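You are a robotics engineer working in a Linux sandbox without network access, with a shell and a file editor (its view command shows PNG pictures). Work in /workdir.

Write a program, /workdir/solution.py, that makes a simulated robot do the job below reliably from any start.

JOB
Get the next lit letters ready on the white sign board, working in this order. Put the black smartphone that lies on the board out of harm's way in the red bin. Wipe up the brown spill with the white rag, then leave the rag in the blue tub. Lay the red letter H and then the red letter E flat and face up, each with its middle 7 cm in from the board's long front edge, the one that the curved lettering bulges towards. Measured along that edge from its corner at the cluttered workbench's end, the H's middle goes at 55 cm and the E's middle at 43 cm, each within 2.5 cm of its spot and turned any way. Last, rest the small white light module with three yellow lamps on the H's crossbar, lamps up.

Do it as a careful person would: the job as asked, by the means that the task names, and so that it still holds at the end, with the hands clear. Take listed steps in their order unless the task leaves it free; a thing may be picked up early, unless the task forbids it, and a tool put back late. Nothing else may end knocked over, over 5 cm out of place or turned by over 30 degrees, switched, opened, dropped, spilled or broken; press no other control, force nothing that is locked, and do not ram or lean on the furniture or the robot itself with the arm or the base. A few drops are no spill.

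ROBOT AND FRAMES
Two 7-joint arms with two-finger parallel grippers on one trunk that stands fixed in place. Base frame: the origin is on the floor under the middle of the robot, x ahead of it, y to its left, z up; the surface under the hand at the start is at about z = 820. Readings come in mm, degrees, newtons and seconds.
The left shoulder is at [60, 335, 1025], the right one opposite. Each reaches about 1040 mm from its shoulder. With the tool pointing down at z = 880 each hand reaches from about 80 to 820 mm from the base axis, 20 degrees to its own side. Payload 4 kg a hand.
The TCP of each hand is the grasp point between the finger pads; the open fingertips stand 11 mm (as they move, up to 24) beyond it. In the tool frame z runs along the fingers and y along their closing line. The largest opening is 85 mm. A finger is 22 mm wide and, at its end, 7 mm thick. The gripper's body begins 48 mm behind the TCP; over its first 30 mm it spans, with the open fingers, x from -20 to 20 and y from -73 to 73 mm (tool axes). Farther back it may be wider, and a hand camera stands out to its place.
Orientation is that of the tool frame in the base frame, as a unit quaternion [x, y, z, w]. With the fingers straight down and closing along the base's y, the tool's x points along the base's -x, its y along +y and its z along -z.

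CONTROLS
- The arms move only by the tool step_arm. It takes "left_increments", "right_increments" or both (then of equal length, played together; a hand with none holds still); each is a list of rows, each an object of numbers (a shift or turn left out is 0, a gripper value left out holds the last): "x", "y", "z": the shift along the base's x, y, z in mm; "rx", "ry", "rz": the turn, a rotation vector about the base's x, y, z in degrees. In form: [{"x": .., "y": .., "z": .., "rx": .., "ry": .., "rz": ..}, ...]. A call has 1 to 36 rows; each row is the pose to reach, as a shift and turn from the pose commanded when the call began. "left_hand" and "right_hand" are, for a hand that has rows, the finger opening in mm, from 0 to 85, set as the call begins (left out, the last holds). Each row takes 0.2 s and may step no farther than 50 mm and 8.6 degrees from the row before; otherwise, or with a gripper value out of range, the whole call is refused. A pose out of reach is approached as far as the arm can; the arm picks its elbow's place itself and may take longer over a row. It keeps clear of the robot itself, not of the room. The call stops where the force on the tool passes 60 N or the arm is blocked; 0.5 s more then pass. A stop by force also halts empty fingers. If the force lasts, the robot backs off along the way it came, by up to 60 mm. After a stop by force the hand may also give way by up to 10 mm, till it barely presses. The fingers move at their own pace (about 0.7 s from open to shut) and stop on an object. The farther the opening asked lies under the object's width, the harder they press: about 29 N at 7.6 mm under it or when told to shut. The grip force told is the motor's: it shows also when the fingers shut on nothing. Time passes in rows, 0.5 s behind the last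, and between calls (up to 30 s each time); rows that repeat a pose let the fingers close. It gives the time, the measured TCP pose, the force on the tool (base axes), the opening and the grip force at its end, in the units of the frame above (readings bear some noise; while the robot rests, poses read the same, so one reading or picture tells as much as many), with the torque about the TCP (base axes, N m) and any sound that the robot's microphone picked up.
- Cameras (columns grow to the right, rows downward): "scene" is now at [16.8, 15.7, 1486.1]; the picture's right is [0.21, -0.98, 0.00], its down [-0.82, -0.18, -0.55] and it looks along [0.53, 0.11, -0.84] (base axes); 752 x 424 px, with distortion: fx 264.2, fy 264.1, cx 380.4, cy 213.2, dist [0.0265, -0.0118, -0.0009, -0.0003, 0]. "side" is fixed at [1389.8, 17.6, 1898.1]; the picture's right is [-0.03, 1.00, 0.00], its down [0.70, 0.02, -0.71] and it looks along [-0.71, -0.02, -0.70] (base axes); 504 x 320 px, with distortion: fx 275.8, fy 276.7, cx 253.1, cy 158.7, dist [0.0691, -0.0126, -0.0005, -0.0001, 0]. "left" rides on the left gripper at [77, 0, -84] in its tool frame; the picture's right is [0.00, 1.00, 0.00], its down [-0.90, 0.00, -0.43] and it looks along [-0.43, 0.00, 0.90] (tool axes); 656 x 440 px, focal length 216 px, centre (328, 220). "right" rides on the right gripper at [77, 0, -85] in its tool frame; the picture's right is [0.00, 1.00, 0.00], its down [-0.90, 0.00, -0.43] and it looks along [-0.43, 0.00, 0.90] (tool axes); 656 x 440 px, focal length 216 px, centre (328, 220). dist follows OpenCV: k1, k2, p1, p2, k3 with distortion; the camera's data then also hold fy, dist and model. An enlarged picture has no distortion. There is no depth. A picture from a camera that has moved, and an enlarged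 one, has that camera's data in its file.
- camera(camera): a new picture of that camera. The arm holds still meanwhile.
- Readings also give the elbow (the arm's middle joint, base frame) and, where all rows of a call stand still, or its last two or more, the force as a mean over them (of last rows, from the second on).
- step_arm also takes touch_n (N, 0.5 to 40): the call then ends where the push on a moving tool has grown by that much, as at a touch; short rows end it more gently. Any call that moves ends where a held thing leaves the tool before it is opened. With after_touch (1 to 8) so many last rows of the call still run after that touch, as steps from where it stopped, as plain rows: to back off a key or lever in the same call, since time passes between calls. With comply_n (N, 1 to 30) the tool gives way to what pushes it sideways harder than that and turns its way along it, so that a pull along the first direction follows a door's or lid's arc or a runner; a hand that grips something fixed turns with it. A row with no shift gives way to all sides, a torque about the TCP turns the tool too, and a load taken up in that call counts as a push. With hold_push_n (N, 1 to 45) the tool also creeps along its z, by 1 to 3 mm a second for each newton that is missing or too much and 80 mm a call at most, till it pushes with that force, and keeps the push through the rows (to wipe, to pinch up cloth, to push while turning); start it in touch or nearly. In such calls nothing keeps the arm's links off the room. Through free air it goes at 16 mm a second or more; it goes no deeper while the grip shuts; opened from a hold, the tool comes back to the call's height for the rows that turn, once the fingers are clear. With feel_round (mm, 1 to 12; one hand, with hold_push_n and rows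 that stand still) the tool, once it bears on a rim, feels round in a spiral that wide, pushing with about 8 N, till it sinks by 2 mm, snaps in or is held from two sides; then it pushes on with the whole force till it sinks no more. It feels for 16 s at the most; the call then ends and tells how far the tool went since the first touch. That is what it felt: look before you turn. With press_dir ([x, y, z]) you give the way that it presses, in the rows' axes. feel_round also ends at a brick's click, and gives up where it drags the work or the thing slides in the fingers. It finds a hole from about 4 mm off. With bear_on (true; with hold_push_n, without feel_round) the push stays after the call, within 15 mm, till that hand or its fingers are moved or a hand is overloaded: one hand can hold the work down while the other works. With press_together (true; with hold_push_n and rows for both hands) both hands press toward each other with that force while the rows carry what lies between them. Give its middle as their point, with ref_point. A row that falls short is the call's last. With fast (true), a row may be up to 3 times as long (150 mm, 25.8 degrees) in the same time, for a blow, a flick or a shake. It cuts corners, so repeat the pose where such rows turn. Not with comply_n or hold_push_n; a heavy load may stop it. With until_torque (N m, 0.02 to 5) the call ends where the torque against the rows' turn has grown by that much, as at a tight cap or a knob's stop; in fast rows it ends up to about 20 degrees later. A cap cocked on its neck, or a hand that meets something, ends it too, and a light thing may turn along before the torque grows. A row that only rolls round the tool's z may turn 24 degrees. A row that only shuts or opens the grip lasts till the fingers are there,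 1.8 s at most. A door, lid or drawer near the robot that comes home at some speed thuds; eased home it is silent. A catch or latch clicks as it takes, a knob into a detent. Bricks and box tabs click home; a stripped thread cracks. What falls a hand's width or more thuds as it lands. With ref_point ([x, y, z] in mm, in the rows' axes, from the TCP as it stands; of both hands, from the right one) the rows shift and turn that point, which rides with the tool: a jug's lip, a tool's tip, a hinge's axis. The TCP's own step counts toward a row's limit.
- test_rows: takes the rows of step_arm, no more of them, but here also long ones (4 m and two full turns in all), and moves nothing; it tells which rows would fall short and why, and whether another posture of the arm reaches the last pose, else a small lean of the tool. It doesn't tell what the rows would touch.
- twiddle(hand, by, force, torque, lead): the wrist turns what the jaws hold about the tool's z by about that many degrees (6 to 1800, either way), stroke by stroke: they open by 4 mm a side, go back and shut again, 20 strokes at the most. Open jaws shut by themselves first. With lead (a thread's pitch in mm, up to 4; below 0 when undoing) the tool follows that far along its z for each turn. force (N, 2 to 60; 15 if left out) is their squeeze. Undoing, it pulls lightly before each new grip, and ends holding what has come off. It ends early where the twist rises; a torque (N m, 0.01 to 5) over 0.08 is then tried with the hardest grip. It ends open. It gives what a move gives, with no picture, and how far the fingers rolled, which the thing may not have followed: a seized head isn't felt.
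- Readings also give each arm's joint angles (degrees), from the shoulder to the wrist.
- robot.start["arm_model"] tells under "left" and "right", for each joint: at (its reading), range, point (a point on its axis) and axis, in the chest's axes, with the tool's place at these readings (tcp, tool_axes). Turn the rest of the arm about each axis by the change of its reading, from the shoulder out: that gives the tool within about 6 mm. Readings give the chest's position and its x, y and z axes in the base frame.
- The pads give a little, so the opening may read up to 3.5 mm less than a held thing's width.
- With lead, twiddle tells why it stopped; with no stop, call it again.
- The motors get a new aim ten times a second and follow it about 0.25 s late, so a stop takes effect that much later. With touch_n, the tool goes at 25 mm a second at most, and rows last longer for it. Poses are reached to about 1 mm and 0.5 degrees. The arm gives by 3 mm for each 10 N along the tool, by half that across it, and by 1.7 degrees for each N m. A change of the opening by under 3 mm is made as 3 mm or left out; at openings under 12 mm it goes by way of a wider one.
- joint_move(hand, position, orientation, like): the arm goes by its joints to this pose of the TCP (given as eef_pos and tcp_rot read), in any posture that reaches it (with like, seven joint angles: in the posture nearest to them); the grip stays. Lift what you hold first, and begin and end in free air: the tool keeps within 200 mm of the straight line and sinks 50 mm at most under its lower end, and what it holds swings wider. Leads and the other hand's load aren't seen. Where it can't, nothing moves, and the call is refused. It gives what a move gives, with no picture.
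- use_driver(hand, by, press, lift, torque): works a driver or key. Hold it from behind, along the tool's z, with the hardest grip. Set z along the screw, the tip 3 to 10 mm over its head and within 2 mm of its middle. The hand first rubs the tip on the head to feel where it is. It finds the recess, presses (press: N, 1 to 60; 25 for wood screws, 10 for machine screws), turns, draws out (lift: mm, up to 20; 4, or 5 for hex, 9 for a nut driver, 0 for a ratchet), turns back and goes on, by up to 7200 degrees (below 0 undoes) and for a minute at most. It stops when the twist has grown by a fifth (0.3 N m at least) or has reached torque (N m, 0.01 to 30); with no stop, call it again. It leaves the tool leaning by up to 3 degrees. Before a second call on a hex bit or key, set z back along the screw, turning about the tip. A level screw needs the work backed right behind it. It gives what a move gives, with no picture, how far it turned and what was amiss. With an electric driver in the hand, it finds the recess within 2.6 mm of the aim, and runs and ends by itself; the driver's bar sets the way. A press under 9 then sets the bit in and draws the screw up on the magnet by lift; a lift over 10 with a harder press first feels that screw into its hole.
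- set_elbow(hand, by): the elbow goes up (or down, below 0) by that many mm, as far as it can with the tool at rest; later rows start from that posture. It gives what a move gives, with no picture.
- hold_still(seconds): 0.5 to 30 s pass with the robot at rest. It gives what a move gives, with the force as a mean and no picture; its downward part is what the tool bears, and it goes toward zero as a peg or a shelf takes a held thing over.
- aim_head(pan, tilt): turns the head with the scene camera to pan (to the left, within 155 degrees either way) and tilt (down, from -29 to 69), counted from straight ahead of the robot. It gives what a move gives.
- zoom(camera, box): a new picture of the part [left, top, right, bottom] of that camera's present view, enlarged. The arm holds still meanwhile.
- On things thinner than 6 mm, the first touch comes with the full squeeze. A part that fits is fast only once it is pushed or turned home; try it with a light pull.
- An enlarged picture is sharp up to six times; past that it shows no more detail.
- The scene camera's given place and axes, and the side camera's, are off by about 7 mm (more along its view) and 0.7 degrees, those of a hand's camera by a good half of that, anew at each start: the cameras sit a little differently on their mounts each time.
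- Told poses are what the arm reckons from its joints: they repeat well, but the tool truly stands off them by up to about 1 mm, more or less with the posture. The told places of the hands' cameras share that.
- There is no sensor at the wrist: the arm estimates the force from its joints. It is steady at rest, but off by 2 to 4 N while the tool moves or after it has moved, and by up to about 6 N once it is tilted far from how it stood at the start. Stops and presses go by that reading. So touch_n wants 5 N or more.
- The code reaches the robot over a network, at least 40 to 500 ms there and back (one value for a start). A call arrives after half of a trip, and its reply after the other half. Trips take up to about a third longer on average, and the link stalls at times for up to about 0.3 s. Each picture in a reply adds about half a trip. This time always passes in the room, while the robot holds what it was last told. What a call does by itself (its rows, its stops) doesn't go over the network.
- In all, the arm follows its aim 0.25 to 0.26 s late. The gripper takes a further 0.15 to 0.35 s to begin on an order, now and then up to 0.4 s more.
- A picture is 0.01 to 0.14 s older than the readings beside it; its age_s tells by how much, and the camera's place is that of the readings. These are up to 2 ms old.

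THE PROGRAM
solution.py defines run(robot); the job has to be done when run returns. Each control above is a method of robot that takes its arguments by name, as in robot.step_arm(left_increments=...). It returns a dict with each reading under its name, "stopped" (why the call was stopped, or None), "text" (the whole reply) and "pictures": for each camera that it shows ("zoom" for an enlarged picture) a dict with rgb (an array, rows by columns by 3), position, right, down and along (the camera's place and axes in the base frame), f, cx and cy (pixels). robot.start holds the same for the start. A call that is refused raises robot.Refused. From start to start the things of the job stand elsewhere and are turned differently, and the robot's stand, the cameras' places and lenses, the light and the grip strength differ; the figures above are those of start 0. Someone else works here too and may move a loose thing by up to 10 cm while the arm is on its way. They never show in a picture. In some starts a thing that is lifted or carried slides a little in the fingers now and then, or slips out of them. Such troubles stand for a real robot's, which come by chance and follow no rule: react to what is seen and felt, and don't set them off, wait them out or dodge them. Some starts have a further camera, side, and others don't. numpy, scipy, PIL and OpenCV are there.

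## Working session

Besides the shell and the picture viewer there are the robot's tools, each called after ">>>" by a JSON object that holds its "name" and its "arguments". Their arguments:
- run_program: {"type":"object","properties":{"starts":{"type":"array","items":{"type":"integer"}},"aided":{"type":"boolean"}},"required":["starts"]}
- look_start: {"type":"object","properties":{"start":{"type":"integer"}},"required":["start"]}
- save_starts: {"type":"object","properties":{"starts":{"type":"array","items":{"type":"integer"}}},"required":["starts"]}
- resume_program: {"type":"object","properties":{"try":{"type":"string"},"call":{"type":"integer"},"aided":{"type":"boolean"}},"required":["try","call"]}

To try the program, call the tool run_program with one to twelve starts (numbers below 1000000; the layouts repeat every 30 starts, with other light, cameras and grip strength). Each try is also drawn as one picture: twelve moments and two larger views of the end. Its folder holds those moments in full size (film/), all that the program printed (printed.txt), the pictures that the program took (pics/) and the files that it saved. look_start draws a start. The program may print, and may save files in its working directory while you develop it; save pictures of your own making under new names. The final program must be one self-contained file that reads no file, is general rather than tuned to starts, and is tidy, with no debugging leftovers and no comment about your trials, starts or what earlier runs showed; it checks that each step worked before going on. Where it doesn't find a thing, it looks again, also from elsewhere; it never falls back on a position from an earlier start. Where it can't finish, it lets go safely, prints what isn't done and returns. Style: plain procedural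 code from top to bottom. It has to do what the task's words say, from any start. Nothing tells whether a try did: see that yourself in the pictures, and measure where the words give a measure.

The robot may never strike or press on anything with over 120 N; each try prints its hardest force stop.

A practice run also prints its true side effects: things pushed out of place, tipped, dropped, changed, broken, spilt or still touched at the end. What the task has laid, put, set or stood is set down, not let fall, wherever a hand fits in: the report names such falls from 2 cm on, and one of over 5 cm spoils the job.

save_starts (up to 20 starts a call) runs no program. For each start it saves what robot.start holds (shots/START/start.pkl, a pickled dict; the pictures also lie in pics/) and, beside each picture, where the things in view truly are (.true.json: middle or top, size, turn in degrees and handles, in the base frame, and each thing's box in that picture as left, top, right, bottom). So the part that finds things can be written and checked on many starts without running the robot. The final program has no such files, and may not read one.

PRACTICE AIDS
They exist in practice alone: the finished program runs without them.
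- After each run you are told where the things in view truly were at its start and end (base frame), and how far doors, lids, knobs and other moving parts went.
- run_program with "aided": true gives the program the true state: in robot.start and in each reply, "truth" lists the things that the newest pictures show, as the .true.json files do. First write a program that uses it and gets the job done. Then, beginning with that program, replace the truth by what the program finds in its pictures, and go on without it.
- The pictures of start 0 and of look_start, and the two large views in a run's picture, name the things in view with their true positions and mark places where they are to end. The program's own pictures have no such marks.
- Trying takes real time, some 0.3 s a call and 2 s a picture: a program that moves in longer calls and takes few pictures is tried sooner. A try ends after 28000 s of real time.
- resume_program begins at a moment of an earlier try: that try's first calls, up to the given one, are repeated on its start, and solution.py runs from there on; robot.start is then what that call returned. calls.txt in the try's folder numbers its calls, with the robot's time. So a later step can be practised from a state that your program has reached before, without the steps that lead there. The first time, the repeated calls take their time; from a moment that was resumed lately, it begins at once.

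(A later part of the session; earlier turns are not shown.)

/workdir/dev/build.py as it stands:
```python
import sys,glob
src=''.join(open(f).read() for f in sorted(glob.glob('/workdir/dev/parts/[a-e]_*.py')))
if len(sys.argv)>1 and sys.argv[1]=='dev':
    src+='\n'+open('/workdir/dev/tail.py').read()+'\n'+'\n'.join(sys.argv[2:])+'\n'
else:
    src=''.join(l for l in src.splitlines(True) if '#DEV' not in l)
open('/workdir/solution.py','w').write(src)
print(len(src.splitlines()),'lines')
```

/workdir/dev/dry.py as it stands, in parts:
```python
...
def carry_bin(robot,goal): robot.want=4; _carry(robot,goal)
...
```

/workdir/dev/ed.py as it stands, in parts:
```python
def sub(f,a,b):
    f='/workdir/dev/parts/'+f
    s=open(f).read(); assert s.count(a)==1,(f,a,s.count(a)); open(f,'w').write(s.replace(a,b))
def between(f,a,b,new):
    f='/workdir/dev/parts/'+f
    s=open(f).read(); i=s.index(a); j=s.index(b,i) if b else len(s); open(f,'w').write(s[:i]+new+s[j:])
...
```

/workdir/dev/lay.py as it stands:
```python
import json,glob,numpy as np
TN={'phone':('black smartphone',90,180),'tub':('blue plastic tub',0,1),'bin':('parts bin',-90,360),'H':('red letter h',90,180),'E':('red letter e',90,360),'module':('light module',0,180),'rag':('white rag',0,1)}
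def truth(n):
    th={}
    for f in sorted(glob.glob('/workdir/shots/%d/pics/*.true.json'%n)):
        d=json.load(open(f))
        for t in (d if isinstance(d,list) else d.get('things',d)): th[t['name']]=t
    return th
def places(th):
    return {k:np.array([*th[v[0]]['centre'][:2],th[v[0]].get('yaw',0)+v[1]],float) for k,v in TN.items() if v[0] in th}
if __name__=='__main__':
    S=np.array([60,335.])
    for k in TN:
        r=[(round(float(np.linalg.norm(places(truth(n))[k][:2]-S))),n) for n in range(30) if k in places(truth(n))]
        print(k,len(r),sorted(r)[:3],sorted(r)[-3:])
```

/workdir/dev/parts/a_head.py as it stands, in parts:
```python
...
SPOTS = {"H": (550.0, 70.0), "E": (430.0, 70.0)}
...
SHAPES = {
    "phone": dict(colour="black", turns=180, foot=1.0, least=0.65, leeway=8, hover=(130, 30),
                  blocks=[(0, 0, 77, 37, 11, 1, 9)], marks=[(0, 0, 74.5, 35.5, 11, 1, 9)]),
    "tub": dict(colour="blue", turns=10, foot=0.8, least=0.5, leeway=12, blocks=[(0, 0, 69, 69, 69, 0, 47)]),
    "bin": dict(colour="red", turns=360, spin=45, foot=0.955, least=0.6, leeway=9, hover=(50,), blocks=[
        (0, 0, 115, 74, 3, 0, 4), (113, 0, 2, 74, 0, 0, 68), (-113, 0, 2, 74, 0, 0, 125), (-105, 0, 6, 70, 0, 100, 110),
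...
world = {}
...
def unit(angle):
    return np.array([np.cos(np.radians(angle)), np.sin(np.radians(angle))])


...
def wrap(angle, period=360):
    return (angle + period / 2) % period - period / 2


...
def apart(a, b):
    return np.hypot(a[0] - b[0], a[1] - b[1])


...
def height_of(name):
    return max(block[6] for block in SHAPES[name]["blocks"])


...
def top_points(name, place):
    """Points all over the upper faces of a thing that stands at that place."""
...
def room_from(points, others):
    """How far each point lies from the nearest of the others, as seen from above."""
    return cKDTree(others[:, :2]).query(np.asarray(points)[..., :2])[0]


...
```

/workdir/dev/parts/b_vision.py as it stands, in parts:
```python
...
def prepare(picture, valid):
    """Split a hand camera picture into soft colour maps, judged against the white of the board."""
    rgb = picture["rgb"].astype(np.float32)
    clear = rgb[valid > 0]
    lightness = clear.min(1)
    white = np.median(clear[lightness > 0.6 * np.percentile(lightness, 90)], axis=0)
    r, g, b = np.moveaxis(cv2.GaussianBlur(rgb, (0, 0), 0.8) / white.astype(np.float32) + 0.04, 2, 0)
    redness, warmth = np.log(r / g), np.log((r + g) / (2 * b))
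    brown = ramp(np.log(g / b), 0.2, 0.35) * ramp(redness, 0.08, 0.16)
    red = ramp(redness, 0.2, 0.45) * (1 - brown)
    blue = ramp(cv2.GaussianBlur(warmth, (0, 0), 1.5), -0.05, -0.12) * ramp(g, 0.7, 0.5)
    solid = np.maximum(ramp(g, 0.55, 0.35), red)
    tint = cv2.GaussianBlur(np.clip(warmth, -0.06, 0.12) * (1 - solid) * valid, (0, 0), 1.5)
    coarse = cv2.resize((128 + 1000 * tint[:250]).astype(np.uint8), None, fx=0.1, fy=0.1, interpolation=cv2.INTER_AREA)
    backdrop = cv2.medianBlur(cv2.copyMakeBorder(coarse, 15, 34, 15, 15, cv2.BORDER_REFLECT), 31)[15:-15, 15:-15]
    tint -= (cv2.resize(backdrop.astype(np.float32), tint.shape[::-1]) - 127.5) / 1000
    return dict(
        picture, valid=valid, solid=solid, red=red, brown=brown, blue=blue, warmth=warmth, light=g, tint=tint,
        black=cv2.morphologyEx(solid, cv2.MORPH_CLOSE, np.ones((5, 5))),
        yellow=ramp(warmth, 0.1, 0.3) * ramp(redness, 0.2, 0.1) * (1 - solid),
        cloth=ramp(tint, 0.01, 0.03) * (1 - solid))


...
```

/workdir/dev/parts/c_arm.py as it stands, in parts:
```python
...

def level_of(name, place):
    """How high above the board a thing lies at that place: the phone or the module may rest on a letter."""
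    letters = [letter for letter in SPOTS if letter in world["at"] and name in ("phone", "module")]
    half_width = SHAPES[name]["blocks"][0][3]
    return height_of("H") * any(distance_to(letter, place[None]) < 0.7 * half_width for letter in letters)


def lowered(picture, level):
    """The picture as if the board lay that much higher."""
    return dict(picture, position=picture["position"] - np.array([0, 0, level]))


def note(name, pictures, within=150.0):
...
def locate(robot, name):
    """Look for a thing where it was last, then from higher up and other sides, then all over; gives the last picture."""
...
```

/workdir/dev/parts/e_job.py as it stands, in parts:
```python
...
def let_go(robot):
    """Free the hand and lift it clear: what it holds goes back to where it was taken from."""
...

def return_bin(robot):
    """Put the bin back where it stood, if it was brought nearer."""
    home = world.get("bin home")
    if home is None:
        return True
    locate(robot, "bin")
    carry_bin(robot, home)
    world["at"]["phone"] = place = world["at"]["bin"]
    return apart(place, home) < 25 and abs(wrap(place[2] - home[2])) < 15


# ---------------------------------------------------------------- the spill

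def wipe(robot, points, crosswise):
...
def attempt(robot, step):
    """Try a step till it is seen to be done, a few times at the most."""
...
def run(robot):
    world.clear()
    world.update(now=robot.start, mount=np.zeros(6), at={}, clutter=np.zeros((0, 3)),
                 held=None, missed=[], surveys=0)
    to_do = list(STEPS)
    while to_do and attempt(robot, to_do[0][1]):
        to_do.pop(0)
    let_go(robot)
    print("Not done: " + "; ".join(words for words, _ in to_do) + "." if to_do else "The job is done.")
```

```bash
cd /workdir/dev; cat show.py; cat ed.py; cat dry.py | head -80
```

```text
from tv import *
def load(run):
    return pickle.load(open(glob.glob('/workdir/runs/'+run+'/dev.pkl')[0],'rb'))
def pic(D,i):
    p=D['shots'][i]; world['mount']=D['world']['mount']; return prep(p)
if __name__=='__main__':
    ims=[];L=[]
    for a in sys.argv[1:]:
        run,idx=a.split(':'); D=load(run)
        for i in idx.split(','):
            q=pic(D,int(i)); im=q['rgb'].copy(); e=cv2.morphologyEx(q['valid'],cv2.MORPH_GRADIENT,np.ones((2,2)))>0; im[e]=(0,255,0); ims.append(im[:340]); L.append(run[-3:]+' #'+i)
    sheet(ims,2 if len(ims)<=4 else 3,'m1.png',w=None if len(ims)<=4 else 480,labels=L)
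def sub(f,a,b):
    f='/workdir/dev/parts/'+f
    s=open(f).read(); assert s.count(a)==1,(f,a,s.count(a)); open(f,'w').write(s.replace(a,b))
def between(f,a,b,new):
    f='/workdir/dev/parts/'+f
    s=open(f).read(); i=s.index(a); j=s.index(b,i) if b else len(s); open(f,'w').write(s[:i]+new+s[j:])
A,V,C,P,E='a_head.py','b_vision.py','c_arm.py','d_plan.py','e_job.py'
import sys,time,pickle,glob,builtins,traceback
from lay import *
exec(''.join(l for f in sorted(glob.glob('/workdir/dev/parts/[a-e]_*.py')) for l in open(f) if '#DEV' not in l))
M=pickle.load(open('maps.pkl','rb')); M={n%30:v for n,v in M.items()}
class Fake:
    class Refused(Exception): pass
    def __init__(s): s.pose=np.array(SURVEY[-1],float); s.op=85.; s.hi={}; s.log=[]; s.n=0
    def reply(s,stopped=None): return dict(left_eef_pos=s.pose[:3].copy(),left_tcp_rot=attitude(s.pose).as_quat(),left_opening=s.op,stopped=stopped,text='',clock=0)
    def step_arm(s,left_increments,left_hand=None,touch_n=None,**k):
        base=s.pose; s.n+=1
        if left_hand is not None: s.op=left_hand if left_hand>0 else s.want
        for r in left_increments:
            g=lambda ks:np.array([r.get(c,0) for c in ks],float)
            new=pose_of(base[:3]+g('xyz'),Rotation.from_rotvec(g(('rx','ry','rz')),degrees=True)*attitude(base))
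            assert np.linalg.norm(new[:3]-s.pose[:3])<=50 and np.degrees((attitude(new)*attitude(s.pose).inv()).magnitude())<=8.6,'long row'
            s.pose=new
            if world['held']:
                nm,gr=world['held']; h=s.pose[2]-tip(gr.width)-BOARD_Z-gr.z
                s.log[-1][1]=max(s.log[-1][1],h)
        return s.reply()
def feel_down(robot,*goals): travel(robot,*goals,step=20)
take_picture=lambda robot:None
note=lambda name,*a:True
has_moved=lambda *a:False
_pick=pick_up; _come=come_over; _carry=carry_bin
def come_over(robot,name,p):
    g=_come(robot,name,p); robot.want=g.width; robot.log.append([name+('*' if g.z<0 else ''),0]); return g
def carry_bin(robot,goal): robot.want=4; _carry(robot,goal)
def phone_in_bin(robot): locate(robot,'bin'); return apart(world['at']['phone'],world['at']['bin'])<60
def rag_in_tub(robot): locate(robot,'tub'); return apart(world['at']['rag'],world['at']['tub'])<30
def stains(robot,grid): go(robot,view_of(world['spill'].mean(0),330)); return np.zeros(grid.shape[:2],np.float32)
def one(n,seed=None):
    th=truth(n); c=np.array(th['sign board']['top'][:2]); robot=Fake()
    pouch=grid_over(c+(221,60),c+(411,260),4.).reshape(-1,2); sp=grid_over(c+(-145,140),c+(-93,196),4.).reshape(-1,2)
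    world.clear(); world.update(now=robot.reply(),at=places(th),held=None,missed=[],surveys=1,board=np.array([*(c+(-410,-610)),90]),clutter=np.c_[pouch,np.full(len(pouch),835)],spill=M[n]['spill'] if n in M else sp)
    tag=''; when=-1
    if seed is not None:
        rng=np.random.default_rng(seed*100+n); k=rng.choice(['phone','phone','H','E','module','rag','tub','bin']); when=rng.integers(2,{'phone':5,'bin':5,'rag':7,'tub':8}.get(k,10))
    for i,(words,step) in enumerate(STEPS):
        if i<2: continue
        if i==when:
            home=world['at'][k]
            for _ in range(200):
                p=home+(*(rng.uniform(30,100)*unit(rng.uniform(0,360))),rng.uniform(-10,10)); tp=top_points(k,p)
                if room_from(tp,np.vstack([obstacles(k)[:,:2],world['spill']])).min()>10 and within_board(tp[:,:2],0).all(): world['at'][k]=p; break
            tag='%s@%d r%d'%(k,i,apart(p,SHOULDER))
        err=None
        for _ in range(4):
            try:
                if step(robot): break
                err='False'
            except RuntimeError as e: err=str(e); let_go(robot)
        else: return n,tag,'FAIL %s: %s'%(words,err),robot
    return n,tag,'',robot
def job(a):
    try: n,tag,res,r=one(*a); return '%s %s %s | %s'%(a,tag,res,' '.join('%s:%d'%tuple(l) for l in r.log))
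    except Exception: return '%s CRASH %s'%(a,traceback.format_exc()[-400:])
if __name__=='__main__':
    from multiprocessing import Pool
    seeds=[None] if len(sys.argv)<2 else range(int(sys.argv[1]),int(sys.argv[2]))
    with Pool() as p:
        for l in p.imap(job,[(n,s) for s in seeds for n in range(30)]): print(l)
```

```bash
cd /workdir/dev; python3 show.py '032*502:20,22' '032*504:44' '032*507:44'; for s in 504 507; do echo "=== $s"; d=$(ls -d /workdir/runs/032*$s*); sed -n '/module is no longer/,$p' $d/log.txt | head -22 | cut -c1-150; done
```

```text
=== 504
Trouble: the module is no longer in the fingers.
  #42 H [247 236 150] moved 1 [0.85, 0.41, 0.37] err -0.7 -1.5 0.3
  #43 E [246 115 310] moved 0 [0.94, 0.49, 0.31] err -2.2 -0.9 -0.3
  #44 module [232 242  62] moved 4 [0.82, 0.28, 0.28] err -2.4 -1.4 -0.1
  #44 H [248 236 150] moved 0 [0.86, 0.51, 0.37] err -0.4 -1.5 0.3
  #45 H [247 236 150] moved 1 [0.8, 0.51, 0.37] err -1.2 -1.5 0.0
  moved? H [0.  0.5 0.3] 0.82 0.82
H (0, 0, 0, 180, 70, 85, 0, -2) level -0.1
  moved? H [-0.3  0.5  0.6] 0.89 0.89
  opening 70.1
H set down 0.6 [371. 305. 837.  -0.  -2.   0.]
  #48 H [370 304   0] moved 1 [0.85, 0.34, 0.32] err -0.3 -1.0 0.0
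  #49 H [370 304   0] moved 1 [0.86, 0.34, 0.33] err 0.0 -1.5 0.0
  #50 module [354 301  92] moved 136 [0.84, 0.35, 0.28] err -1.2 -1.1 0.5
  #51 H [369 304   0] moved 1 [0.8, 0.33, 0.31] err -0.5 -1.5 -0.3
  moved? H [-0.5  0.   0.6] 0.84 0.84
H (0, 0, 0, 0, 70, 85, 0, -2) level 0.2
  moved? H [-0.5  0.   1.2] 0.88 0.89
  opening 70.1
H set down 0.9 [246. 237. 837. -40.  -2.   0.]
  #54 H [247 235 140] moved 2 [0.84, 0.47, 0.34] err -1.2 -1.2 0.0
  #55 E [246 115 309] moved 0 [0.93, 0.42, 0.38] err -2.2 -0.7 -0.6
=== 507
Trouble: the module is no longer in the fingers.
  #45 H [248 138 130] moved 0 [0.84, 0.84, 0.0] err -1.2 0.3 0.0
  #46 E [247  20 200] moved 0 [0.92, 0.5, 0.5] err -0.4 0.6 0.3
  #47 module [229 163  51] moved 2 [0.83, 0.28, 0.28] err -1.5 0.9 0.2
  #47 H [248 139 130] moved 0 [0.88, 0.32, 0.32] err -1.4 0.6 0.0
  #48 H [248 138 130] moved 1 [0.81, 0.52, 0.3] err -0.9 0.3 -0.3
  moved? H [-1.   0.5  0.6] 0.85 0.86
H (0, 0, 0, 180, 70, 85, 0, 0) level 0.1
  moved? H [-0.8  0.5  0.3] 0.93 0.94
  opening 69.9
H set down 7.4 [340. 245. 836. -15.  -0.   0.]
  #51 H [339 245 166] moved 1 [0.88, 0.33, 0.32] err -1.0 0.3 0.6
  #52 H [339 246 166] moved 0 [0.88, 0.33, 0.33] err -1.0 0.5 0.6
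  #53 module [314 259  87] moved 129 [0.81, 0.28, 0.28] err 3.0 6.1 -0.1
  #54 H [339 245 165] moved 0 [0.84, 0.33, 0.29] err -1.3 0.3 0.3
  moved? H [-1.3  0.5  0.6] 0.87 0.87
H (0, 0, 0, 180, 70, 85, 0, 0) level 0.5
  moved? H [-0.5  0.3  0.9] 0.95 0.96
  opening 69.9
H set down 2.2 [247. 139. 836. -50.  -0.  -0.]
  #57 H [247 139 130] moved 0 [0.84, 0.84, 0.0] err -1.0 0.2 0.3
  #58 E [247  20 200] moved 0 [0.92, 0.5, 0.49] err -0.1 0.6 0.3
```

View /workdir/dev/m1.png

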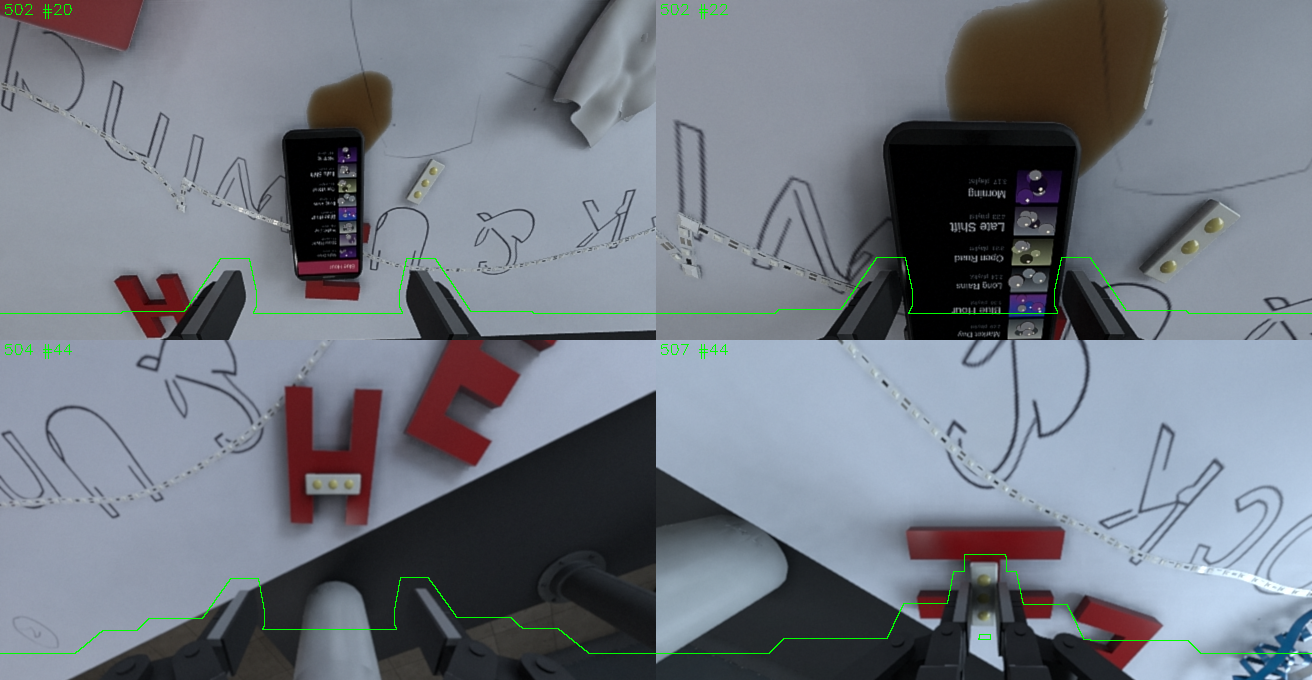

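```bash
cd /workdir/dev; cp -r parts parts_v3; cat > fix1.py <<'EOF'
from ed import *
sub(V,"black=cv2.morphologyEx(solid, cv2.MORPH_CLOSE, np.ones((5, 5))),","black=cv2.morphologyEx(solid * (1 - brown), cv2.MORPH_CLOSE, np.ones((5, 5))),")
between(C,"def level_of(","def lowered(",'''def level_of(name, place):
    """How high above the board a thing's middle lies there: the phone or the module may rest or lean on a letter."""
    letters = [top_points(letter, world["at"][letter]) for letter in SPOTS if letter in world["at"]]
    if name not in ("phone", "module") or not letters:
        return 0.0
    half_length, half_width = SHAPES[name]["blocks"][0][2:4]
    along = place[:2] + np.outer((0, -0.75, 0.75), half_length * unit(place[2]))
    middle, *ends = room_from(along, np.vstack(letters))
    return height_of("H") * (1.0 if middle < 0.7 * half_width else np.mean(np.array(ends) < 4.4))


''')
between(E,"def return_bin(","# ---------------------------------------------------------------- the spill",'''def return_bin(robot):
    """Put the bin back where it stood, if it was brought nearer."""
    if "bin home" in world:
        locate(robot, "bin")
        carry_bin(robot, world["bin home"])
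        place, home = world["at"]["bin"], world["bin home"]
        world["at"]["phone"] = place
        if apart(place, home) < 25 and abs(wrap(place[2] - home[2])) < 15:
            del world["bin home"]
    return "bin home" not in world


''')
sub(E,"""        to_do.pop(0)
    let_go(robot)
""","""        to_do.pop(0)
    let_go(robot)
    attempt(robot, return_bin)
""")
EOF
python3 fix1.py; python3 dry.py | grep -c FAIL; python3 build.py dev "$(cat hook2.py)"
```

```text
0
1366 lines
```

>>> {"name": "run_program", "arguments": {"starts": [502,504,507,503,501,509], "aided": true}}

```text
start 502: the program ran to its end; ended at 369 s after 186 calls; force stops 0; side effects: none; picture: runs/033_start502/film.png
truly, at the start (base frame, mm): black smartphone middle [714.0, 441.0, 825.0], turned 108.0 degrees; parts bin middle [902.0, 791.0, 883.0], turned 140.0 degrees; white rag middle [555.0, 248.0, 827.0], its own corners [[487.0, 243.0, 822.0], [508.0, 218.0, 821.0], [590.0, 191.0, 821.0], [558.0, 189.0, 827.0]], 52% lying open; blue plastic tub middle [702.0, 256.0, 843.0], turned 82.0 degrees; red letter h middle [310.0, 711.0, 825.0], turned -90.0 degrees; sign board top [640.0, 300.0, 820.0], turned -90.0 degrees; red letter e middle [272.0, 473.0, 825.0], turned -90.0 degrees; light module middle [461.0, 394.0, 822.0], turned -27.0 degrees; curled blue liner scrap middle [405.0, -19.0, 834.0], its own corners [[438.0, -92.0, 837.0], [435.0, 11.0, 829.0], [439.0, 13.0, 827.0], [438.0, -87.0, 837.0]], 66% lying open; self-adhesive light strip middle [534.0, 10.0, 829.0], its own corners [[502.0, 5.0, 821.0], [881.0, 145.0, 823.0], [881.0, 145.0, 829.0], [501.0, 0.0, 821.0]], 98% lying open; blue backing liner middle [535.0, 10.0, 829.0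], its own corners [[462.0, 21.0, 826.0], [880.0, 146.0, 823.0], [880.0, 146.0, 829.0], [461.0, 17.0, 822.0]], 99% lying open
truly, at the end (base frame, mm): black smartphone middle [908.0, 798.0, 830.0], turned 139.0 degrees; parts bin middle [903.0, 792.0, 883.0], turned 140.0 degrees; white rag middle [555.0, 248.0, 827.0], its own corners [[487.0, 243.0, 822.0], [508.0, 218.0, 821.0], [590.0, 191.0, 821.0], [558.0, 189.0, 827.0]], 52% lying open; blue plastic tub middle [702.0, 256.0, 843.0], turned 82.0 degrees; red letter h middle [298.0, 241.0, 826.0], turned -110.0 degrees; sign board top [640.0, 300.0, 820.0], turned -90.0 degrees; red letter e middle [298.0, 119.0, 825.0], turned -130.0 degrees; light module middle [299.0, 245.0, 833.0], turned 70.0 degrees; curled blue liner scrap middle [405.0, -19.0, 834.0], its own corners [[438.0, -92.0, 837.0], [435.0, 11.0, 829.0], [439.0, 13.0, 827.0], [438.0, -87.0, 837.0]], 66% lying open; self-adhesive light strip middle [534.0, 10.0, 829.0], its own corners [[502.0, 5.0, 821.0], [881.0, 145.0, 823.0], [881.0, 145.0, 829.0], [501.0, 0.0, 821.0]], 98% lying open; blue backing liner middle [535.0, 10.0, 829.0], its own corners [[462.0, 21.0, 826.0], [880.0, 146.0, 823.0], [880.0, 146.0, 829.0], [461.0, 17.0, 822.0]], 99% lying open
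truly, parts that move: black smartphone side button slides from 0 (shut) to 1 (open) mm: -0 at the start, -0 to -0 on the way, -0 at the end
phone mode 1
Trouble: the phone is no longer in the fingers.
module mode 1
Trouble: the module is no longer in the fingers.
The job is done.

start 504: the program ran to its end; ended at 274 s after 162 calls; force stops 0; side effects: none; picture: runs/033_start504/film.png
truly, at the start (base frame, mm): black smartphone middle [623.0, 483.0, 825.0], turned -86.0 degrees; parts bin middle [498.0, 727.0, 884.0], turned 90.0 degrees; white rag middle [505.0, 248.0, 827.0], its own corners [[437.0, 243.0, 822.0], [458.0, 218.0, 821.0], [540.0, 191.0, 821.0], [508.0, 189.0, 827.0]], 52% lying open; blue plastic tub middle [670.0, 240.0, 843.0], turned -90.0 degrees; red letter h middle [259.0, 541.0, 825.0], turned -90.0 degrees; sign board top [590.0, 300.0, 820.0], turned -90.0 degrees; red letter e middle [229.0, 383.0, 825.0], turned -90.0 degrees; light module middle [385.0, 309.0, 822.0], turned -82.0 degrees; curled blue liner scrap middle [355.0, -19.0, 834.0], its own corners [[388.0, -92.0, 837.0], [385.0, 11.0, 829.0], [389.0, 13.0, 827.0], [388.0, -87.0, 837.0]], 66% lying open; blue backing liner middle [485.0, 10.0, 829.0], its own corners [[412.0, 21.0, 826.0], [830.0, 146.0, 823.0], [830.0, 146.0, 829.0], [411.0, 17.0, 822.0]], 99% lying open; self-adhesive light strip middle [484.0, 10.0, 829.0], its own corners [[452.0, 5.0, 821.0], [831.0, 145.0, 823.0], [831.0, 145.0, 829.0], [451.0, 0.0, 821.0]], 98% lying open
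truly, at the end (base frame, mm): black smartphone middle [509.0, 726.0, 830.0], turned -90.0 degrees; parts bin middle [499.0, 726.0, 884.0], turned 90.0 degrees; white rag middle [505.0, 248.0, 827.0], its own corners [[437.0, 243.0, 822.0], [458.0, 218.0, 821.0], [540.0, 191.0, 821.0], [508.0, 189.0, 827.0]], 52% lying open; blue plastic tub middle [670.0, 240.0, 843.0], turned -90.0 degrees; red letter h middle [247.0, 237.0, 826.0], turned -121.0 degrees; sign board top [590.0, 300.0, 820.0], turned -90.0 degrees; red letter e middle [248.0, 116.0, 825.0], turned -140.0 degrees; light module middle [247.0, 236.0, 833.0], turned 60.0 degrees; curled blue liner scrap middle [355.0, -19.0, 834.0], its own corners [[388.0, -92.0, 837.0], [385.0, 11.0, 829.0], [389.0, 13.0, 827.0], [388.0, -87.0, 837.0]], 66% lying open; self-adhesive light strip middle [484.0, 10.0, 829.0], its own corners [[452.0, 5.0, 821.0], [831.0, 145.0, 823.0], [831.0, 145.0, 829.0], [451.0, 0.0, 821.0]], 98% lying open; blue backing liner middle [485.0, 10.0, 829.0], its own corners [[412.0, 21.0, 826.0], [830.0, 146.0, 823.0], [830.0, 146.0, 829.0], [411.0, 17.0, 822.0]], 99% lying open
truly, parts that move: black smartphone side button slides from 0 (shut) to 1 (open) mm: -0 at the start, -0 to -0 on the way, -0 at the end
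phone mode 1
Trouble: the phone is no longer in the fingers.
module mode 1
Trouble: the module is no longer in the fingers.
The job is done.

start 507: the program ran to its end; ended at 321 s after 163 calls; force stops 0; side effects: none; picture: runs/033_start507/film.png
truly, at the start (base frame, mm): black smartphone middle [658.0, 430.0, 825.0], turned -146.0 degrees; parts bin middle [689.0, 723.0, 883.0], turned -163.0 degrees; white rag middle [505.0, 148.0, 827.0], its own corners [[437.0, 143.0, 822.0], [458.0, 118.0, 821.0], [540.0, 91.0, 821.0], [508.0, 89.0, 827.0]], 52% lying open; blue plastic tub middle [677.0, 200.0, 843.0], turned 134.0 degrees; red letter h middle [291.0, 579.0, 825.0], turned -90.0 degrees; sign board top [590.0, 200.0, 820.0], turned -90.0 degrees; red letter e middle [238.0, 455.0, 825.0], turned -90.0 degrees; light module middle [335.0, 256.0, 822.0], turned 47.0 degrees; curled blue liner scrap middle [355.0, -119.0, 834.0], its own corners [[388.0, -192.0, 837.0], [385.0, -89.0, 829.0], [389.0, -87.0, 827.0], [388.0, -187.0, 837.0]], 66% lying open; self-adhesive light strip middle [484.0, -90.0, 829.0], its own corners [[452.0, -95.0, 821.0], [831.0, 45.0, 823.0], [831.0, 45.0, 829.0], [451.0, -100.0, 821.0]], 98% lying open; blue backing liner middle [485.0, -90.0, 829.0], its own corners [[412.0, -79.0, 826.0], [830.0, 46.0, 823.0], [830.0, 46.0, 829.0], [411.0, -83.0, 822.0]], 99% lying open
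truly, at the end (base frame, mm): black smartphone middle [692.0, 722.0, 830.0], turned 16.0 degrees; parts bin middle [688.0, 723.0, 883.0], turned -163.0 degrees; white rag middle [505.0, 148.0, 827.0], its own corners [[437.0, 143.0, 822.0], [458.0, 118.0, 821.0], [540.0, 91.0, 821.0], [508.0, 89.0, 827.0]], 52% lying open; blue plastic tub middle [677.0, 200.0, 843.0], turned 134.0 degrees; red letter h middle [249.0, 138.0, 825.0], turned -140.0 degrees; sign board top [590.0, 200.0, 820.0], turned -90.0 degrees; red letter e middle [247.0, 19.0, 825.0], turned 110.0 degrees; light module middle [253.0, 141.0, 832.0], turned 35.0 degrees; curled blue liner scrap middle [355.0, -119.0, 834.0], its own corners [[388.0, -192.0, 837.0], [385.0, -89.0, 829.0], [389.0, -87.0, 827.0], [388.0, -187.0, 837.0]], 66% lying open; self-adhesive light strip middle [484.0, -90.0, 829.0], its own corners [[452.0, -95.0, 821.0], [831.0, 45.0, 823.0], [831.0, 45.0, 829.0], [451.0, -100.0, 821.0]], 98% lying open; blue backing liner middle [485.0, -90.0, 829.0], its own corners [[412.0, -79.0, 826.0], [830.0, 46.0, 823.0], [830.0, 46.0, 829.0], [411.0, -83.0, 822.0]], 99% lying open
truly, parts that move: black smartphone side button slides from 0 (shut) to 1 (open) mm: -0 at the start, -0 to -0 on the way, -0 at the end
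phone mode 3
Trouble: the phone is no longer in the fingers.
module mode 3
Trouble: the module is no longer in the fingers.
The job is done.

start 503: the program ran to its end; ended at 445 s after 273 calls; force stops 0; side effects: none; picture: runs/033_start503/film.png
truly, at the start (base frame, mm): black smartphone middle [623.0, 398.0, 825.0], turned 89.0 degrees; parts bin middle [769.0, 659.0, 883.0], turned -46.0 degrees; white rag middle [505.0, 148.0, 827.0], its own corners [[437.0, 143.0, 822.0], [458.0, 118.0, 821.0], [540.0, 91.0, 821.0], [508.0, 89.0, 827.0]], 52% lying open; blue plastic tub middle [698.0, 209.0, 843.0], turned -156.0 degrees; red letter h middle [283.0, 577.0, 825.0], turned -90.0 degrees; sign board top [590.0, 200.0, 820.0], turned -90.0 degrees; red letter e middle [265.0, 454.0, 825.0], turned -90.0 degrees; light module middle [368.0, 471.0, 823.0], turned 40.0 degrees; curled blue liner scrap middle [355.0, -119.0, 834.0], its own corners [[388.0, -192.0, 837.0], [385.0, -89.0, 829.0], [389.0, -87.0, 827.0], [388.0, -187.0, 837.0]], 66% lying open; self-adhesive light strip middle [484.0, -90.0, 829.0], its own corners [[452.0, -95.0, 821.0], [831.0, 45.0, 823.0], [831.0, 45.0, 829.0], [451.0, -100.0, 821.0]], 98% lying open; blue backing liner middle [485.0, -90.0, 829.0], its own corners [[412.0, -79.0, 826.0], [830.0, 46.0, 823.0], [830.0, 46.0, 829.0], [411.0, -83.0, 822.0]], 99% lying open
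truly, at the end (base frame, mm): black smartphone middle [755.0, 643.0, 829.0], turned 134.0 degrees; parts bin middle [770.0, 659.0, 883.0], turned -46.0 degrees; white rag middle [505.0, 148.0, 827.0], its own corners [[437.0, 143.0, 822.0], [458.0, 118.0, 821.0], [540.0, 91.0, 821.0], [508.0, 89.0, 827.0]], 52% lying open; blue plastic tub middle [698.0, 209.0, 843.0], turned -156.0 degrees; red letter h middle [252.0, 137.0, 825.0], turned -141.0 degrees; sign board top [590.0, 200.0, 820.0], turned -90.0 degrees; red letter e middle [247.0, 19.0, 825.0], turned 110.0 degrees; light module middle [249.0, 140.0, 832.0], turned 38.0 degrees; curled blue liner scrap middle [355.0, -119.0, 834.0], its own corners [[388.0, -192.0, 837.0], [385.0, -89.0, 829.0], [389.0, -87.0, 827.0], [388.0, -187.0, 837.0]], 66% lying open; self-adhesive light strip middle [484.0, -90.0, 829.0], its own corners [[452.0, -95.0, 821.0], [831.0, 45.0, 823.0], [831.0, 45.0, 829.0], [451.0, -100.0, 821.0]], 98% lying open; blue backing liner middle [485.0, -90.0, 829.0], its own corners [[412.0, -79.0, 826.0], [830.0, 46.0, 823.0], [830.0, 46.0, 829.0], [411.0, -83.0, 822.0]], 99% lying open
truly, parts that move: black smartphone side button slides from 0 (shut) to 1 (open) mm: -0 at the start, -0 to -0 on the way, -0 at the end
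phone mode 0
Trouble: the phone is no longer in the fingers.
module mode 0
Trouble: the module is no longer in the fingers.
Trouble: the H has been moved.
Trouble: the H has been moved.
Trouble: the H has been moved.
Trouble: the H has been moved.
The job is done.

start 501: the program ran to its end; ended at 344 s after 212 calls; force stops 0; side effects: none; picture: runs/033_start501/film.png
truly, at the start (base frame, mm): black smartphone middle [704.0, 307.0, 825.0], turned 124.0 degrees; parts bin middle [818.0, 665.0, 883.0], turned 147.0 degrees; white rag middle [505.0, 148.0, 827.0], its own corners [[437.0, 143.0, 822.0], [458.0, 118.0, 821.0], [540.0, 91.0, 821.0], [508.0, 89.0, 827.0]], 52% lying open; blue plastic tub middle [670.0, 140.0, 843.0], turned -90.0 degrees; red letter h middle [295.0, 607.0, 825.0], turned -90.0 degrees; sign board top [590.0, 200.0, 820.0], turned -90.0 degrees; red letter e middle [253.0, 393.0, 825.0], turned -90.0 degrees; light module middle [493.0, 284.0, 822.0], turned -54.0 degrees; curled blue liner scrap middle [355.0, -119.0, 834.0], its own corners [[388.0, -192.0, 837.0], [385.0, -89.0, 829.0], [389.0, -87.0, 827.0], [388.0, -187.0, 837.0]], 66% lying open; self-adhesive light strip middle [484.0, -90.0, 829.0], its own corners [[452.0, -95.0, 821.0], [831.0, 45.0, 823.0], [831.0, 45.0, 829.0], [451.0, -100.0, 821.0]], 98% lying open; blue backing liner middle [485.0, -90.0, 829.0], its own corners [[412.0, -79.0, 826.0], [830.0, 46.0, 823.0], [830.0, 46.0, 829.0], [411.0, -83.0, 822.0]], 99% lying open
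truly, at the end (base frame, mm): black smartphone middle [647.0, 355.0, 832.0], turned 101.0 degrees; parts bin middle [818.0, 664.0, 883.0], turned 147.0 degrees; white rag middle [505.0, 148.0, 827.0], its own corners [[437.0, 143.0, 822.0], [458.0, 118.0, 821.0], [540.0, 91.0, 821.0], [508.0, 89.0, 827.0]], 52% lying open; blue plastic tub middle [670.0, 140.0, 843.0], turned -90.0 degrees; red letter h middle [295.0, 607.0, 825.0], turned -90.0 degrees; sign board top [590.0, 200.0, 820.0], turned -90.0 degrees; red letter e middle [574.0, 399.0, 825.0], turned -125.0 degrees; light module middle [493.0, 284.0, 822.0], turned -54.0 degrees; silver foil pouch middle [906.0, 360.0, 823.0]
truly, parts that move: black smartphone side button slides from 0 (shut) to 1 (open) mm: -0 at the start, -0 to -0 on the way, -0 at the end
phone mode 3
Trouble: the phone is no longer in the fingers.
Trouble: a finger came down on the phone or on something beside it.
Trouble: the hand finds no way to the phone.
Trouble: the phone has been moved.
Trouble: the phone has been moved.
Trouble: the hand finds no way to the phone.
Trouble: the hand finds no way to the phone.
Trouble: the phone is no longer in the fingers.
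Trouble while letting go: the arm fell short (out of reach).
Trouble while letting go: the arm fell short (out of reach).
Trouble: the arm fell short (out of reach).
Trouble: the arm fell short (out of reach).
Trouble: the arm fell short (out of reach).
Trouble: the arm fell short (out of reach).
Trouble: the arm fell short (out of reach).
Trouble: the arm fell short (out of reach).
Trouble: the arm fell short (out of reach).
Not done: put the phone in the bin; put the bin back; wipe up the spill; leave the rag in the tub; lay the H; lay the E; rest the module on the H.

start 509: the program ran to its end; ended at 398 s after 200 calls; force stops 0; side effects: none; picture: runs/033_start509/film.png
truly, at the start (base frame, mm): black smartphone middle [642.0, 509.0, 825.0], turned 84.0 degrees; parts bin middle [671.0, 876.0, 883.0], turned 173.0 degrees; white rag middle [505.0, 298.0, 827.0], its own corners [[437.0, 293.0, 822.0], [458.0, 268.0, 821.0], [540.0, 241.0, 821.0], [508.0, 239.0, 827.0]], 52% lying open; blue plastic tub middle [670.0, 290.0, 843.0], turned -90.0 degrees; red letter h middle [263.0, 620.0, 825.0], turned -90.0 degrees; sign board top [590.0, 350.0, 820.0], turned -90.0 degrees; red letter e middle [221.0, 511.0, 825.0], turned -90.0 degrees; light module middle [218.0, 407.0, 822.0], turned -134.0 degrees; curled blue liner scrap middle [355.0, 31.0, 834.0], its own corners [[388.0, -42.0, 837.0], [385.0, 61.0, 829.0], [389.0, 63.0, 827.0], [388.0, -37.0, 837.0]], 66% lying open; blue backing liner middle [485.0, 60.0, 829.0], its own corners [[412.0, 71.0, 826.0], [830.0, 196.0, 823.0], [830.0, 196.0, 829.0], [411.0, 67.0, 822.0]], 99% lying open; self-adhesive light strip middle [484.0, 60.0, 829.0], its own corners [[452.0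, 55.0, 821.0], [831.0, 195.0, 823.0], [831.0, 195.0, 829.0], [451.0, 50.0, 821.0]], 98% lying open
truly, at the end (base frame, mm): black smartphone middle [675.0, 899.0, 830.0], turned 173.0 degrees; parts bin middle [672.0, 877.0, 883.0], turned 173.0 degrees; white rag middle [505.0, 298.0, 827.0], its own corners [[437.0, 293.0, 822.0], [458.0, 268.0, 821.0], [540.0, 241.0, 821.0], [508.0, 239.0, 827.0]], 52% lying open; blue plastic tub middle [670.0, 290.0, 843.0], turned -90.0 degrees; red letter h middle [251.0, 289.0, 826.0], turned -100.0 degrees; sign board top [590.0, 350.0, 820.0], turned -90.0 degrees; red letter e middle [248.0, 169.0, 825.0], turned -130.0 degrees; light module middle [247.0, 290.0, 833.0], turned 81.0 degrees; curled blue liner scrap middle [355.0, 31.0, 834.0], its own corners [[388.0, -42.0, 837.0], [385.0, 61.0, 829.0], [389.0, 63.0, 827.0], [388.0, -37.0, 837.0]], 66% lying open; self-adhesive light strip middle [484.0, 60.0, 829.0], its own corners [[452.0, 55.0, 821.0], [831.0, 195.0, 823.0], [831.0, 195.0, 829.0], [451.0, 50.0, 821.0]], 98% lying open; blue backing liner middle [485.0, 60.0, 829.0], its own corners [[412.0, 71.0, 826.0], [830.0, 196.0, 823.0], [830.0, 196.0, 829.0], [411.0, 67.0, 822.0]], 99% lying open
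truly, parts that move: black smartphone side button slides from 0 (shut) to 1 (open) mm: -0 at the start, -0 to 1 on the way, -0 at the end
phone mode 3
Trouble: the phone is no longer in the fingers.
Trouble: the bin is out of reach.
module mode 3
Trouble: the module is no longer in the fingers.
The job is done.
```

```bash
cd /workdir/dev; for s in 501 509; do echo "=== $s"; d=$(ls -d /workdir/runs/033*$s*); sed -n '/lay a rest/,/put the bin back/p' $d/log.txt | head -75 | cut -c1-130; done; echo === 503;  sed -n '/module is no longer/,$p' /workdir/runs/033_start503/log.txt | head -50 | cut -c1-130
```

```text
=== 501
== lay a rest for the phone t=93
  #13 phone [705 305 215] moved 2 [0.92, 0.92, 0.31] err 1.1 -1.7 0.8
  #14 E [254 393   0] moved 0 [0.88, 0.88, 0.45] err 0.7 -0.3 -0.3
  moved? E [0.5 0.  0.3] 0.91 0.91
E (0, 4.5, 0.0, 0, 56, 76, 0, -4) level -0.1
  moved? E [0.  0.3 1.6] 0.92 0.92
  opening 56.0
E set down 0.7 [584. 398. 841. -36.  -4.   0.]
  #17 E [580 396 325] moved 1 [0.94, 0.34, 0.0] err 0.7 -1.2 -0.3
== put the phone in the bin t=121
  #18 bin [739 603 417] moved 1 [0.98, 0.98, 0.98] err 1.1 0.4 -0.3
  floor covered 0.0
  #19 phone [705 306 215] moved 1 [0.91, 0.52, 0.0] err 0.9 -0.7 0.8
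  moved? phone [ 1.9  1.9 -0.2] 0.89 0.89
phone (-3, 0, np.float64(0.0), 180, 74, 85, 0, 0) level 0.6
  moved? phone [ 1.2  1.9 -0.5] 0.88 0.89
  opening 74.1
Trouble: the phone is no longer in the fingers.
  #22 bin [739 603  57] moved 0 [0.98, 0.98, 0.98] err 1.3 0.2 0.0
  floor covered 0.0
  #23 phone [653 346 190] moved 9 [0.78, 0.78, 0.42] err -3.5 -1.2 -0.2
  moved? phone [5.  1.6 0.3] 0.69 0.75
phone (-3, 0, np.float64(0.0), 180, 74, 85, 0, 0) level 9.9
Trouble: a finger came down on the phone or on something beside it.
  #25 bin [739 603 417] moved 0 [0.98, 0.98, 0.98] err 1.1 0.4 -0.3
  floor covered 0.0
  #26 phone [654 346 190] moved 1 [0.77, 0.77, 0.46] err -2.3 -0.9 0.0
Trouble: the hand finds no way to the phone.
  #27 bin [739 603 417] moved 0 [0.98, 0.98, 0.98] err 1.0 0.1 0.2
  floor covered 0.0
  #28 phone [654 346 190] moved 1 [0.77, 0.77, 0.46] err -1.8 -0.6 0.0
  #29 phone [651 346 190] moved 3 [0.69, 0.69, 0.54] err -5.1 -1.0 -0.3
  moved? phone [-9.5 -0.2 -1.4] 0.48 0.42
  #31 phone [654 347 190] moved 4 [0.77, 0.74, 0.47] err -1.5 -0.5 -0.3
  #32 phone [651 346 190] moved 3 [0.7, 0.69, 0.54] err -4.6 -1.1 0.0
  moved? phone [-10.9  -0.8  -1.2] 0.5 0.46
phone (-3, 0, np.float64(0.0), 180, 74, 85, 0, -20) level 0.5
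  moved? phone [  5.2  11.4 -10. ] 0.6 0.74
Trouble: the phone has been moved.
  #35 bin [740 603 417] moved 1 [0.98, 0.98, 0.98] err 1.5 -0.1 -0.1
  floor covered 0.0
  #36 phone [654 346 190] moved 3 [0.77, 0.76, 0.47] err -2.0 -0.5 -0.3
  #37 phone [652 347 189] moved 2 [0.7, 0.68, 0.54] err -4.2 -0.4 -0.6
  moved? phone [-9.7  0.6 -2.5] 0.49 0.36
  #39 phone [654 346 190] moved 2 [0.76, 0.76, 0.46] err -2.1 -0.6 -0.3
  #40 phone [651 346 189] moved 3 [0.69, 0.67, 0.54] err -5.1 -0.8 -0.9
  moved? phone [-10.5  -1.6   0. ] 0.48 0.47
phone (-3, 0, np.float64(0.0), 180, 74, 85, 0, -20) level 0.5
  moved? phone [ 6.2 11.2 -9.2] 0.59 0.74
Trouble: the phone has been moved.
  #43 bin [739 604 417] moved 1 [0.98, 0.98, 0.98] err 1.1 0.5 0.0
  floor covered 0.0
  #44 phone [654 347 190] moved 3 [0.77, 0.77, 0.46] err -2.1 -0.5 0.0
Trouble: the hand finds no way to the phone.
  #45 bin [739 603 417] moved 0 [0.98, 0.98, 0.98] err 1.2 0.4 -0.1
  floor covered 0.0
  #46 phone [654 347 189] moved 0 [0.76, 0.76, 0.46] err -2.1 -0.3 -0.6
  #47 phone [651 346 190] moved 3 [0.71, 0.68, 0.54] err -4.7 -0.9 -0.2
  moved? phone [-9.3  0.8 -2.5] 0.5 0.4
  #49 phone [654 346 190] moved 3 [0.77, 0.76, 0.46] err -1.7 -0.6 0.0
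  #50 phone [652 346 190] moved 3 [0.7, 0.69, 0.54] err -4.4 -1.0 -0.3
  moved? phone [-11.4   0.   -2.3] 0.5 0.41
  #52 phone [653 347 190] moved 2 [0.77, 0.76, 0.46] err -2.6 -0.5 -0.3
Trouble: the hand finds no way to the phone.
  #53 bin [739 603 417] moved 0 [0.98, 0.98, 0.98] err 1.2 -0.0 -0.1
  floor covered 0.0
  #54 phone [654 347 190] moved 1 [0.77, 0.76, 0.46] err -1.8 -0.5 -0.2
  #55 phone [652 346 190] moved 2 [0.7, 0.69, 0.54] err -4.0 -1.1 -0.3
  moved? phone [-12.   -1.6  -1.2] 0.51 0.47
phone (-3, 0, np.float64(0.0), 180, 74, 85, 0, -20) level 0.4
  moved? phone [5.4 1.9 0.6] 0.65 0.76
  opening 74.3
Trouble: the phone is no longer in the fingers.
Trouble while letting go: the arm fell short (out of reach).
Trouble while letting go: the arm fell short (out of reach).
=== 509
== lay a rest for the phone t=75
  #10 phone [641 510 174] moved 1 [0.93, 0.93, 0.93] err -1.2 1.4 -0.2
  #11 E [218 511   1] moved 0 [0.91, 0.54, 0.22] err -2.9 0.3 0.6
  moved? E [0.8 0.5 0.3] 0.94 0.94
E (0, 4.5, 0.0, 0, 56, 76, 0, 0) level -0.0
  moved? E [0.8 0.5 0.3] 0.92 0.92
  opening 56.0
E set down 1.3 [403. 699. 840. -37.  -0.   0.]
  #14 E [401 693 322] moved 2 [0.95, 0.65, 0.0] err -2.0 0.2 -0.1
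== put the phone in the bin t=110
  #15 bin [613 829 443] moved 0 [0.99, 0.99, 0.99] err -2.5 1.9 0.3
  floor covered 0.0
  #16 phone [642 510 174] moved 1 [0.93, 0.93, 0.93] err -0.5 1.1 -0.1
  moved? phone [0.2 0.2 0.5] 0.9 0.9
phone (-3, 0, np.float64(0.0), 180, 74, 85, 0, 0) level 0.0
  moved? phone [0.4 1.  0.6] 0.84 0.87
  opening 73.9
Trouble: the phone is no longer in the fingers.
  #19 bin [613 828 443] moved 1 [0.98, 0.98] err -2.7 0.7 0.3
  floor covered 0.0
  #20 phone [488 656 150] moved 4 [0.81, 0.62, 0.0] err -0.8 0.9 -0.3
  moved? phone [-3.9  2.3  0.9] 0.74 0.76
phone (-3, 0, np.float64(-5.0), 180, 74, 85, 0, -16) level -0.3
  moved? phone [ 1.6 -0.4  1.7] 0.85 0.87
  opening 73.9
Trouble: the bin is out of reach.
phone set down 4.9 [494. 652. 833. -30. -16.   0.]
  #23 bin [613 828 443] moved 0 [0.98, 0.98] err -3.0 0.7 0.3
  floor covered 0.0
  #24 phone [483 659 151] moved 7 [0.69, 0.67, 0.0] err -7.5 4.3 0.6
  moved? phone [ 5.6 -2.1  0. ] 0.76 0.86
phone (-3, 0, np.float64(-5.0), 180, 74, 85, 0, 14) level -0.2
  moved? phone [ 5.2 -2.3  0. ] 0.74 0.85
  opening 74.2
  moved? bin [0. 0. 0.] 0.0 0.0
in bin [ 0.4  1.2  0.7  0.   0.4 -0.1] [615. 843. 841.  83.  14.   0.]
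  narrowed 65.6
  #28 bin [611 829 443] moved 2 [0.83, 0.83, 0.83] err -2.0 2.1 0.4
  floor covered 0.41
== put the bin back t=227
=== 503
Trouble: the module is no longer in the fingers.
  #45 H [247 138 130] moved 0 [0.85, 0.85, 0.0] err -1.1 0.5 0.0
  #46 E [246  19 201] moved 1 [0.92, 0.51, 0.47] err -0.7 0.4 0.6
  #47 module [224 156  37] moved 18 [0.81, 0.29, 0.28] err 0.0 -0.8 -3.1
  #47 H [247 139 130] moved 1 [0.89, 0.35, 0.31] err -1.4 1.0 0.0
  #48 module [223 156  40] moved 1 [0.67, 0.53, 0.28] err -0.7 -0.9 0.0
  moved? module [0.  0.2 0. ] 0.65 0.65
  moved? module [-0.2  0.4  0. ] 0.42 0.42
  opening 14.8
  moved? H [-4.4  4.2 -0.6] 0.78 0.9
Trouble: the H has been moved.
module set down 9.7 [223. 156. 844.  40.  -0.   0.]
  #52 H [243 144 130] moved 6 [0.83, 0.35, 0.0] err -0.9 0.6 0.0
  #53 E [246  19 201] moved 0 [0.92, 0.53, 0.47] err -0.7 0.4 0.6
  #54 module [224 156  38] moved 1 [0.85, 0.29, 0.28] err -0.1 0.3 -2.5
  #54 H [243 144 130] moved 1 [0.88, 0.35, 0.29] err -1.5 0.9 -0.3
  #55 module [223 156  40] moved 1 [0.66, 0.48, 0.29] err -0.6 -0.3 0.0
  moved? module [-0.4  0.2  0. ] 0.64 0.64
  moved? module [-0.2 -0.2  0. ] 0.4 0.4
  opening 15.2
  moved? H [ 5.5 -6.3 -0.3] 0.72 0.91
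Trouble: the H has been moved.
module set down 9.7 [223. 156. 844.  40.  -0.   0.]
  #59 H [248 137 130] moved 9 [0.85, 0.85, 0.35] err -0.5 -0.6 0.7
  #60 E [246  19 201] moved 0 [0.91, 0.51, 0.5] err -0.7 0.1 0.6
  #61 module [225 157  38] moved 2 [0.84, 0.29, 0.28] err 0.1 -0.3 -2.5
  #61 H [248 138 130] moved 1 [0.88, 0.35, 0.3] err -0.8 0.2 0.7
  #62 module [224 157  40] moved 1 [0.67, 0.53, 0.28] err -0.6 -0.4 0.0
  moved? module [-0.2 -0.2  0. ] 0.65 0.64
  moved? module [-0.2 -0.2  0.6] 0.4 0.39
  opening 14.8
  moved? H [ 3.9 -5.2 -0.6] 0.77 0.91
Trouble: the H has been moved.
module set down 9.7 [224. 157. 844.  40.  -0.   0.]
  #66 H [253 133 128] moved 7 [0.86, 0.86, 0.35] err -1.1 -0.6 0.4
  #67 E [246  19 201] moved 0 [0.92, 0.48, 0.4] err -1.0 0.4 0.9
  #68 module [226 158  38] moved 2 [0.84, 0.29, 0.28] err -0.3 0.1 -2.5
  #68 H [253 134 128] moved 1 [0.89, 0.35, 0.28] err -1.4 0.2 0.4
  #69 module [225 158  40] moved 1 [0.68, 0.48, 0.28] err -0.7 -0.4 0.0
  moved? module [ 0.  -0.4  0. ] 0.64 0.65
  moved? module [ 0.  -0.4 -0.6] 0.41 0.42
  opening 15.2
  moved? H [-4.7  4.2 -0.6] 0.75 0.9
Trouble: the H has been moved.
module set down 9.5 [225. 158. 844.  40.  -0.   0.]
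  #73 H [248 139 128] moved 7 [0.84, 0.64, 0.35] err -0.7 0.1 0.1
  #74 E [246  19 201] moved 0 [0.92, 0.51, 0.49] err -0.7 0.4 0.9
  #75 module [226 158  37] moved 1 [0.84, 0.29, 0.29] err 0.2 -0.4 -3.1
  #75 H [249 139 128] moved 0 [0.88, 0.35, 0.3] err -0.5 0.1 0.4
  #76 module [225 158  39] moved 1 [0.67, 0.52, 0.27] err -0.7 -0.5 -0.6
```

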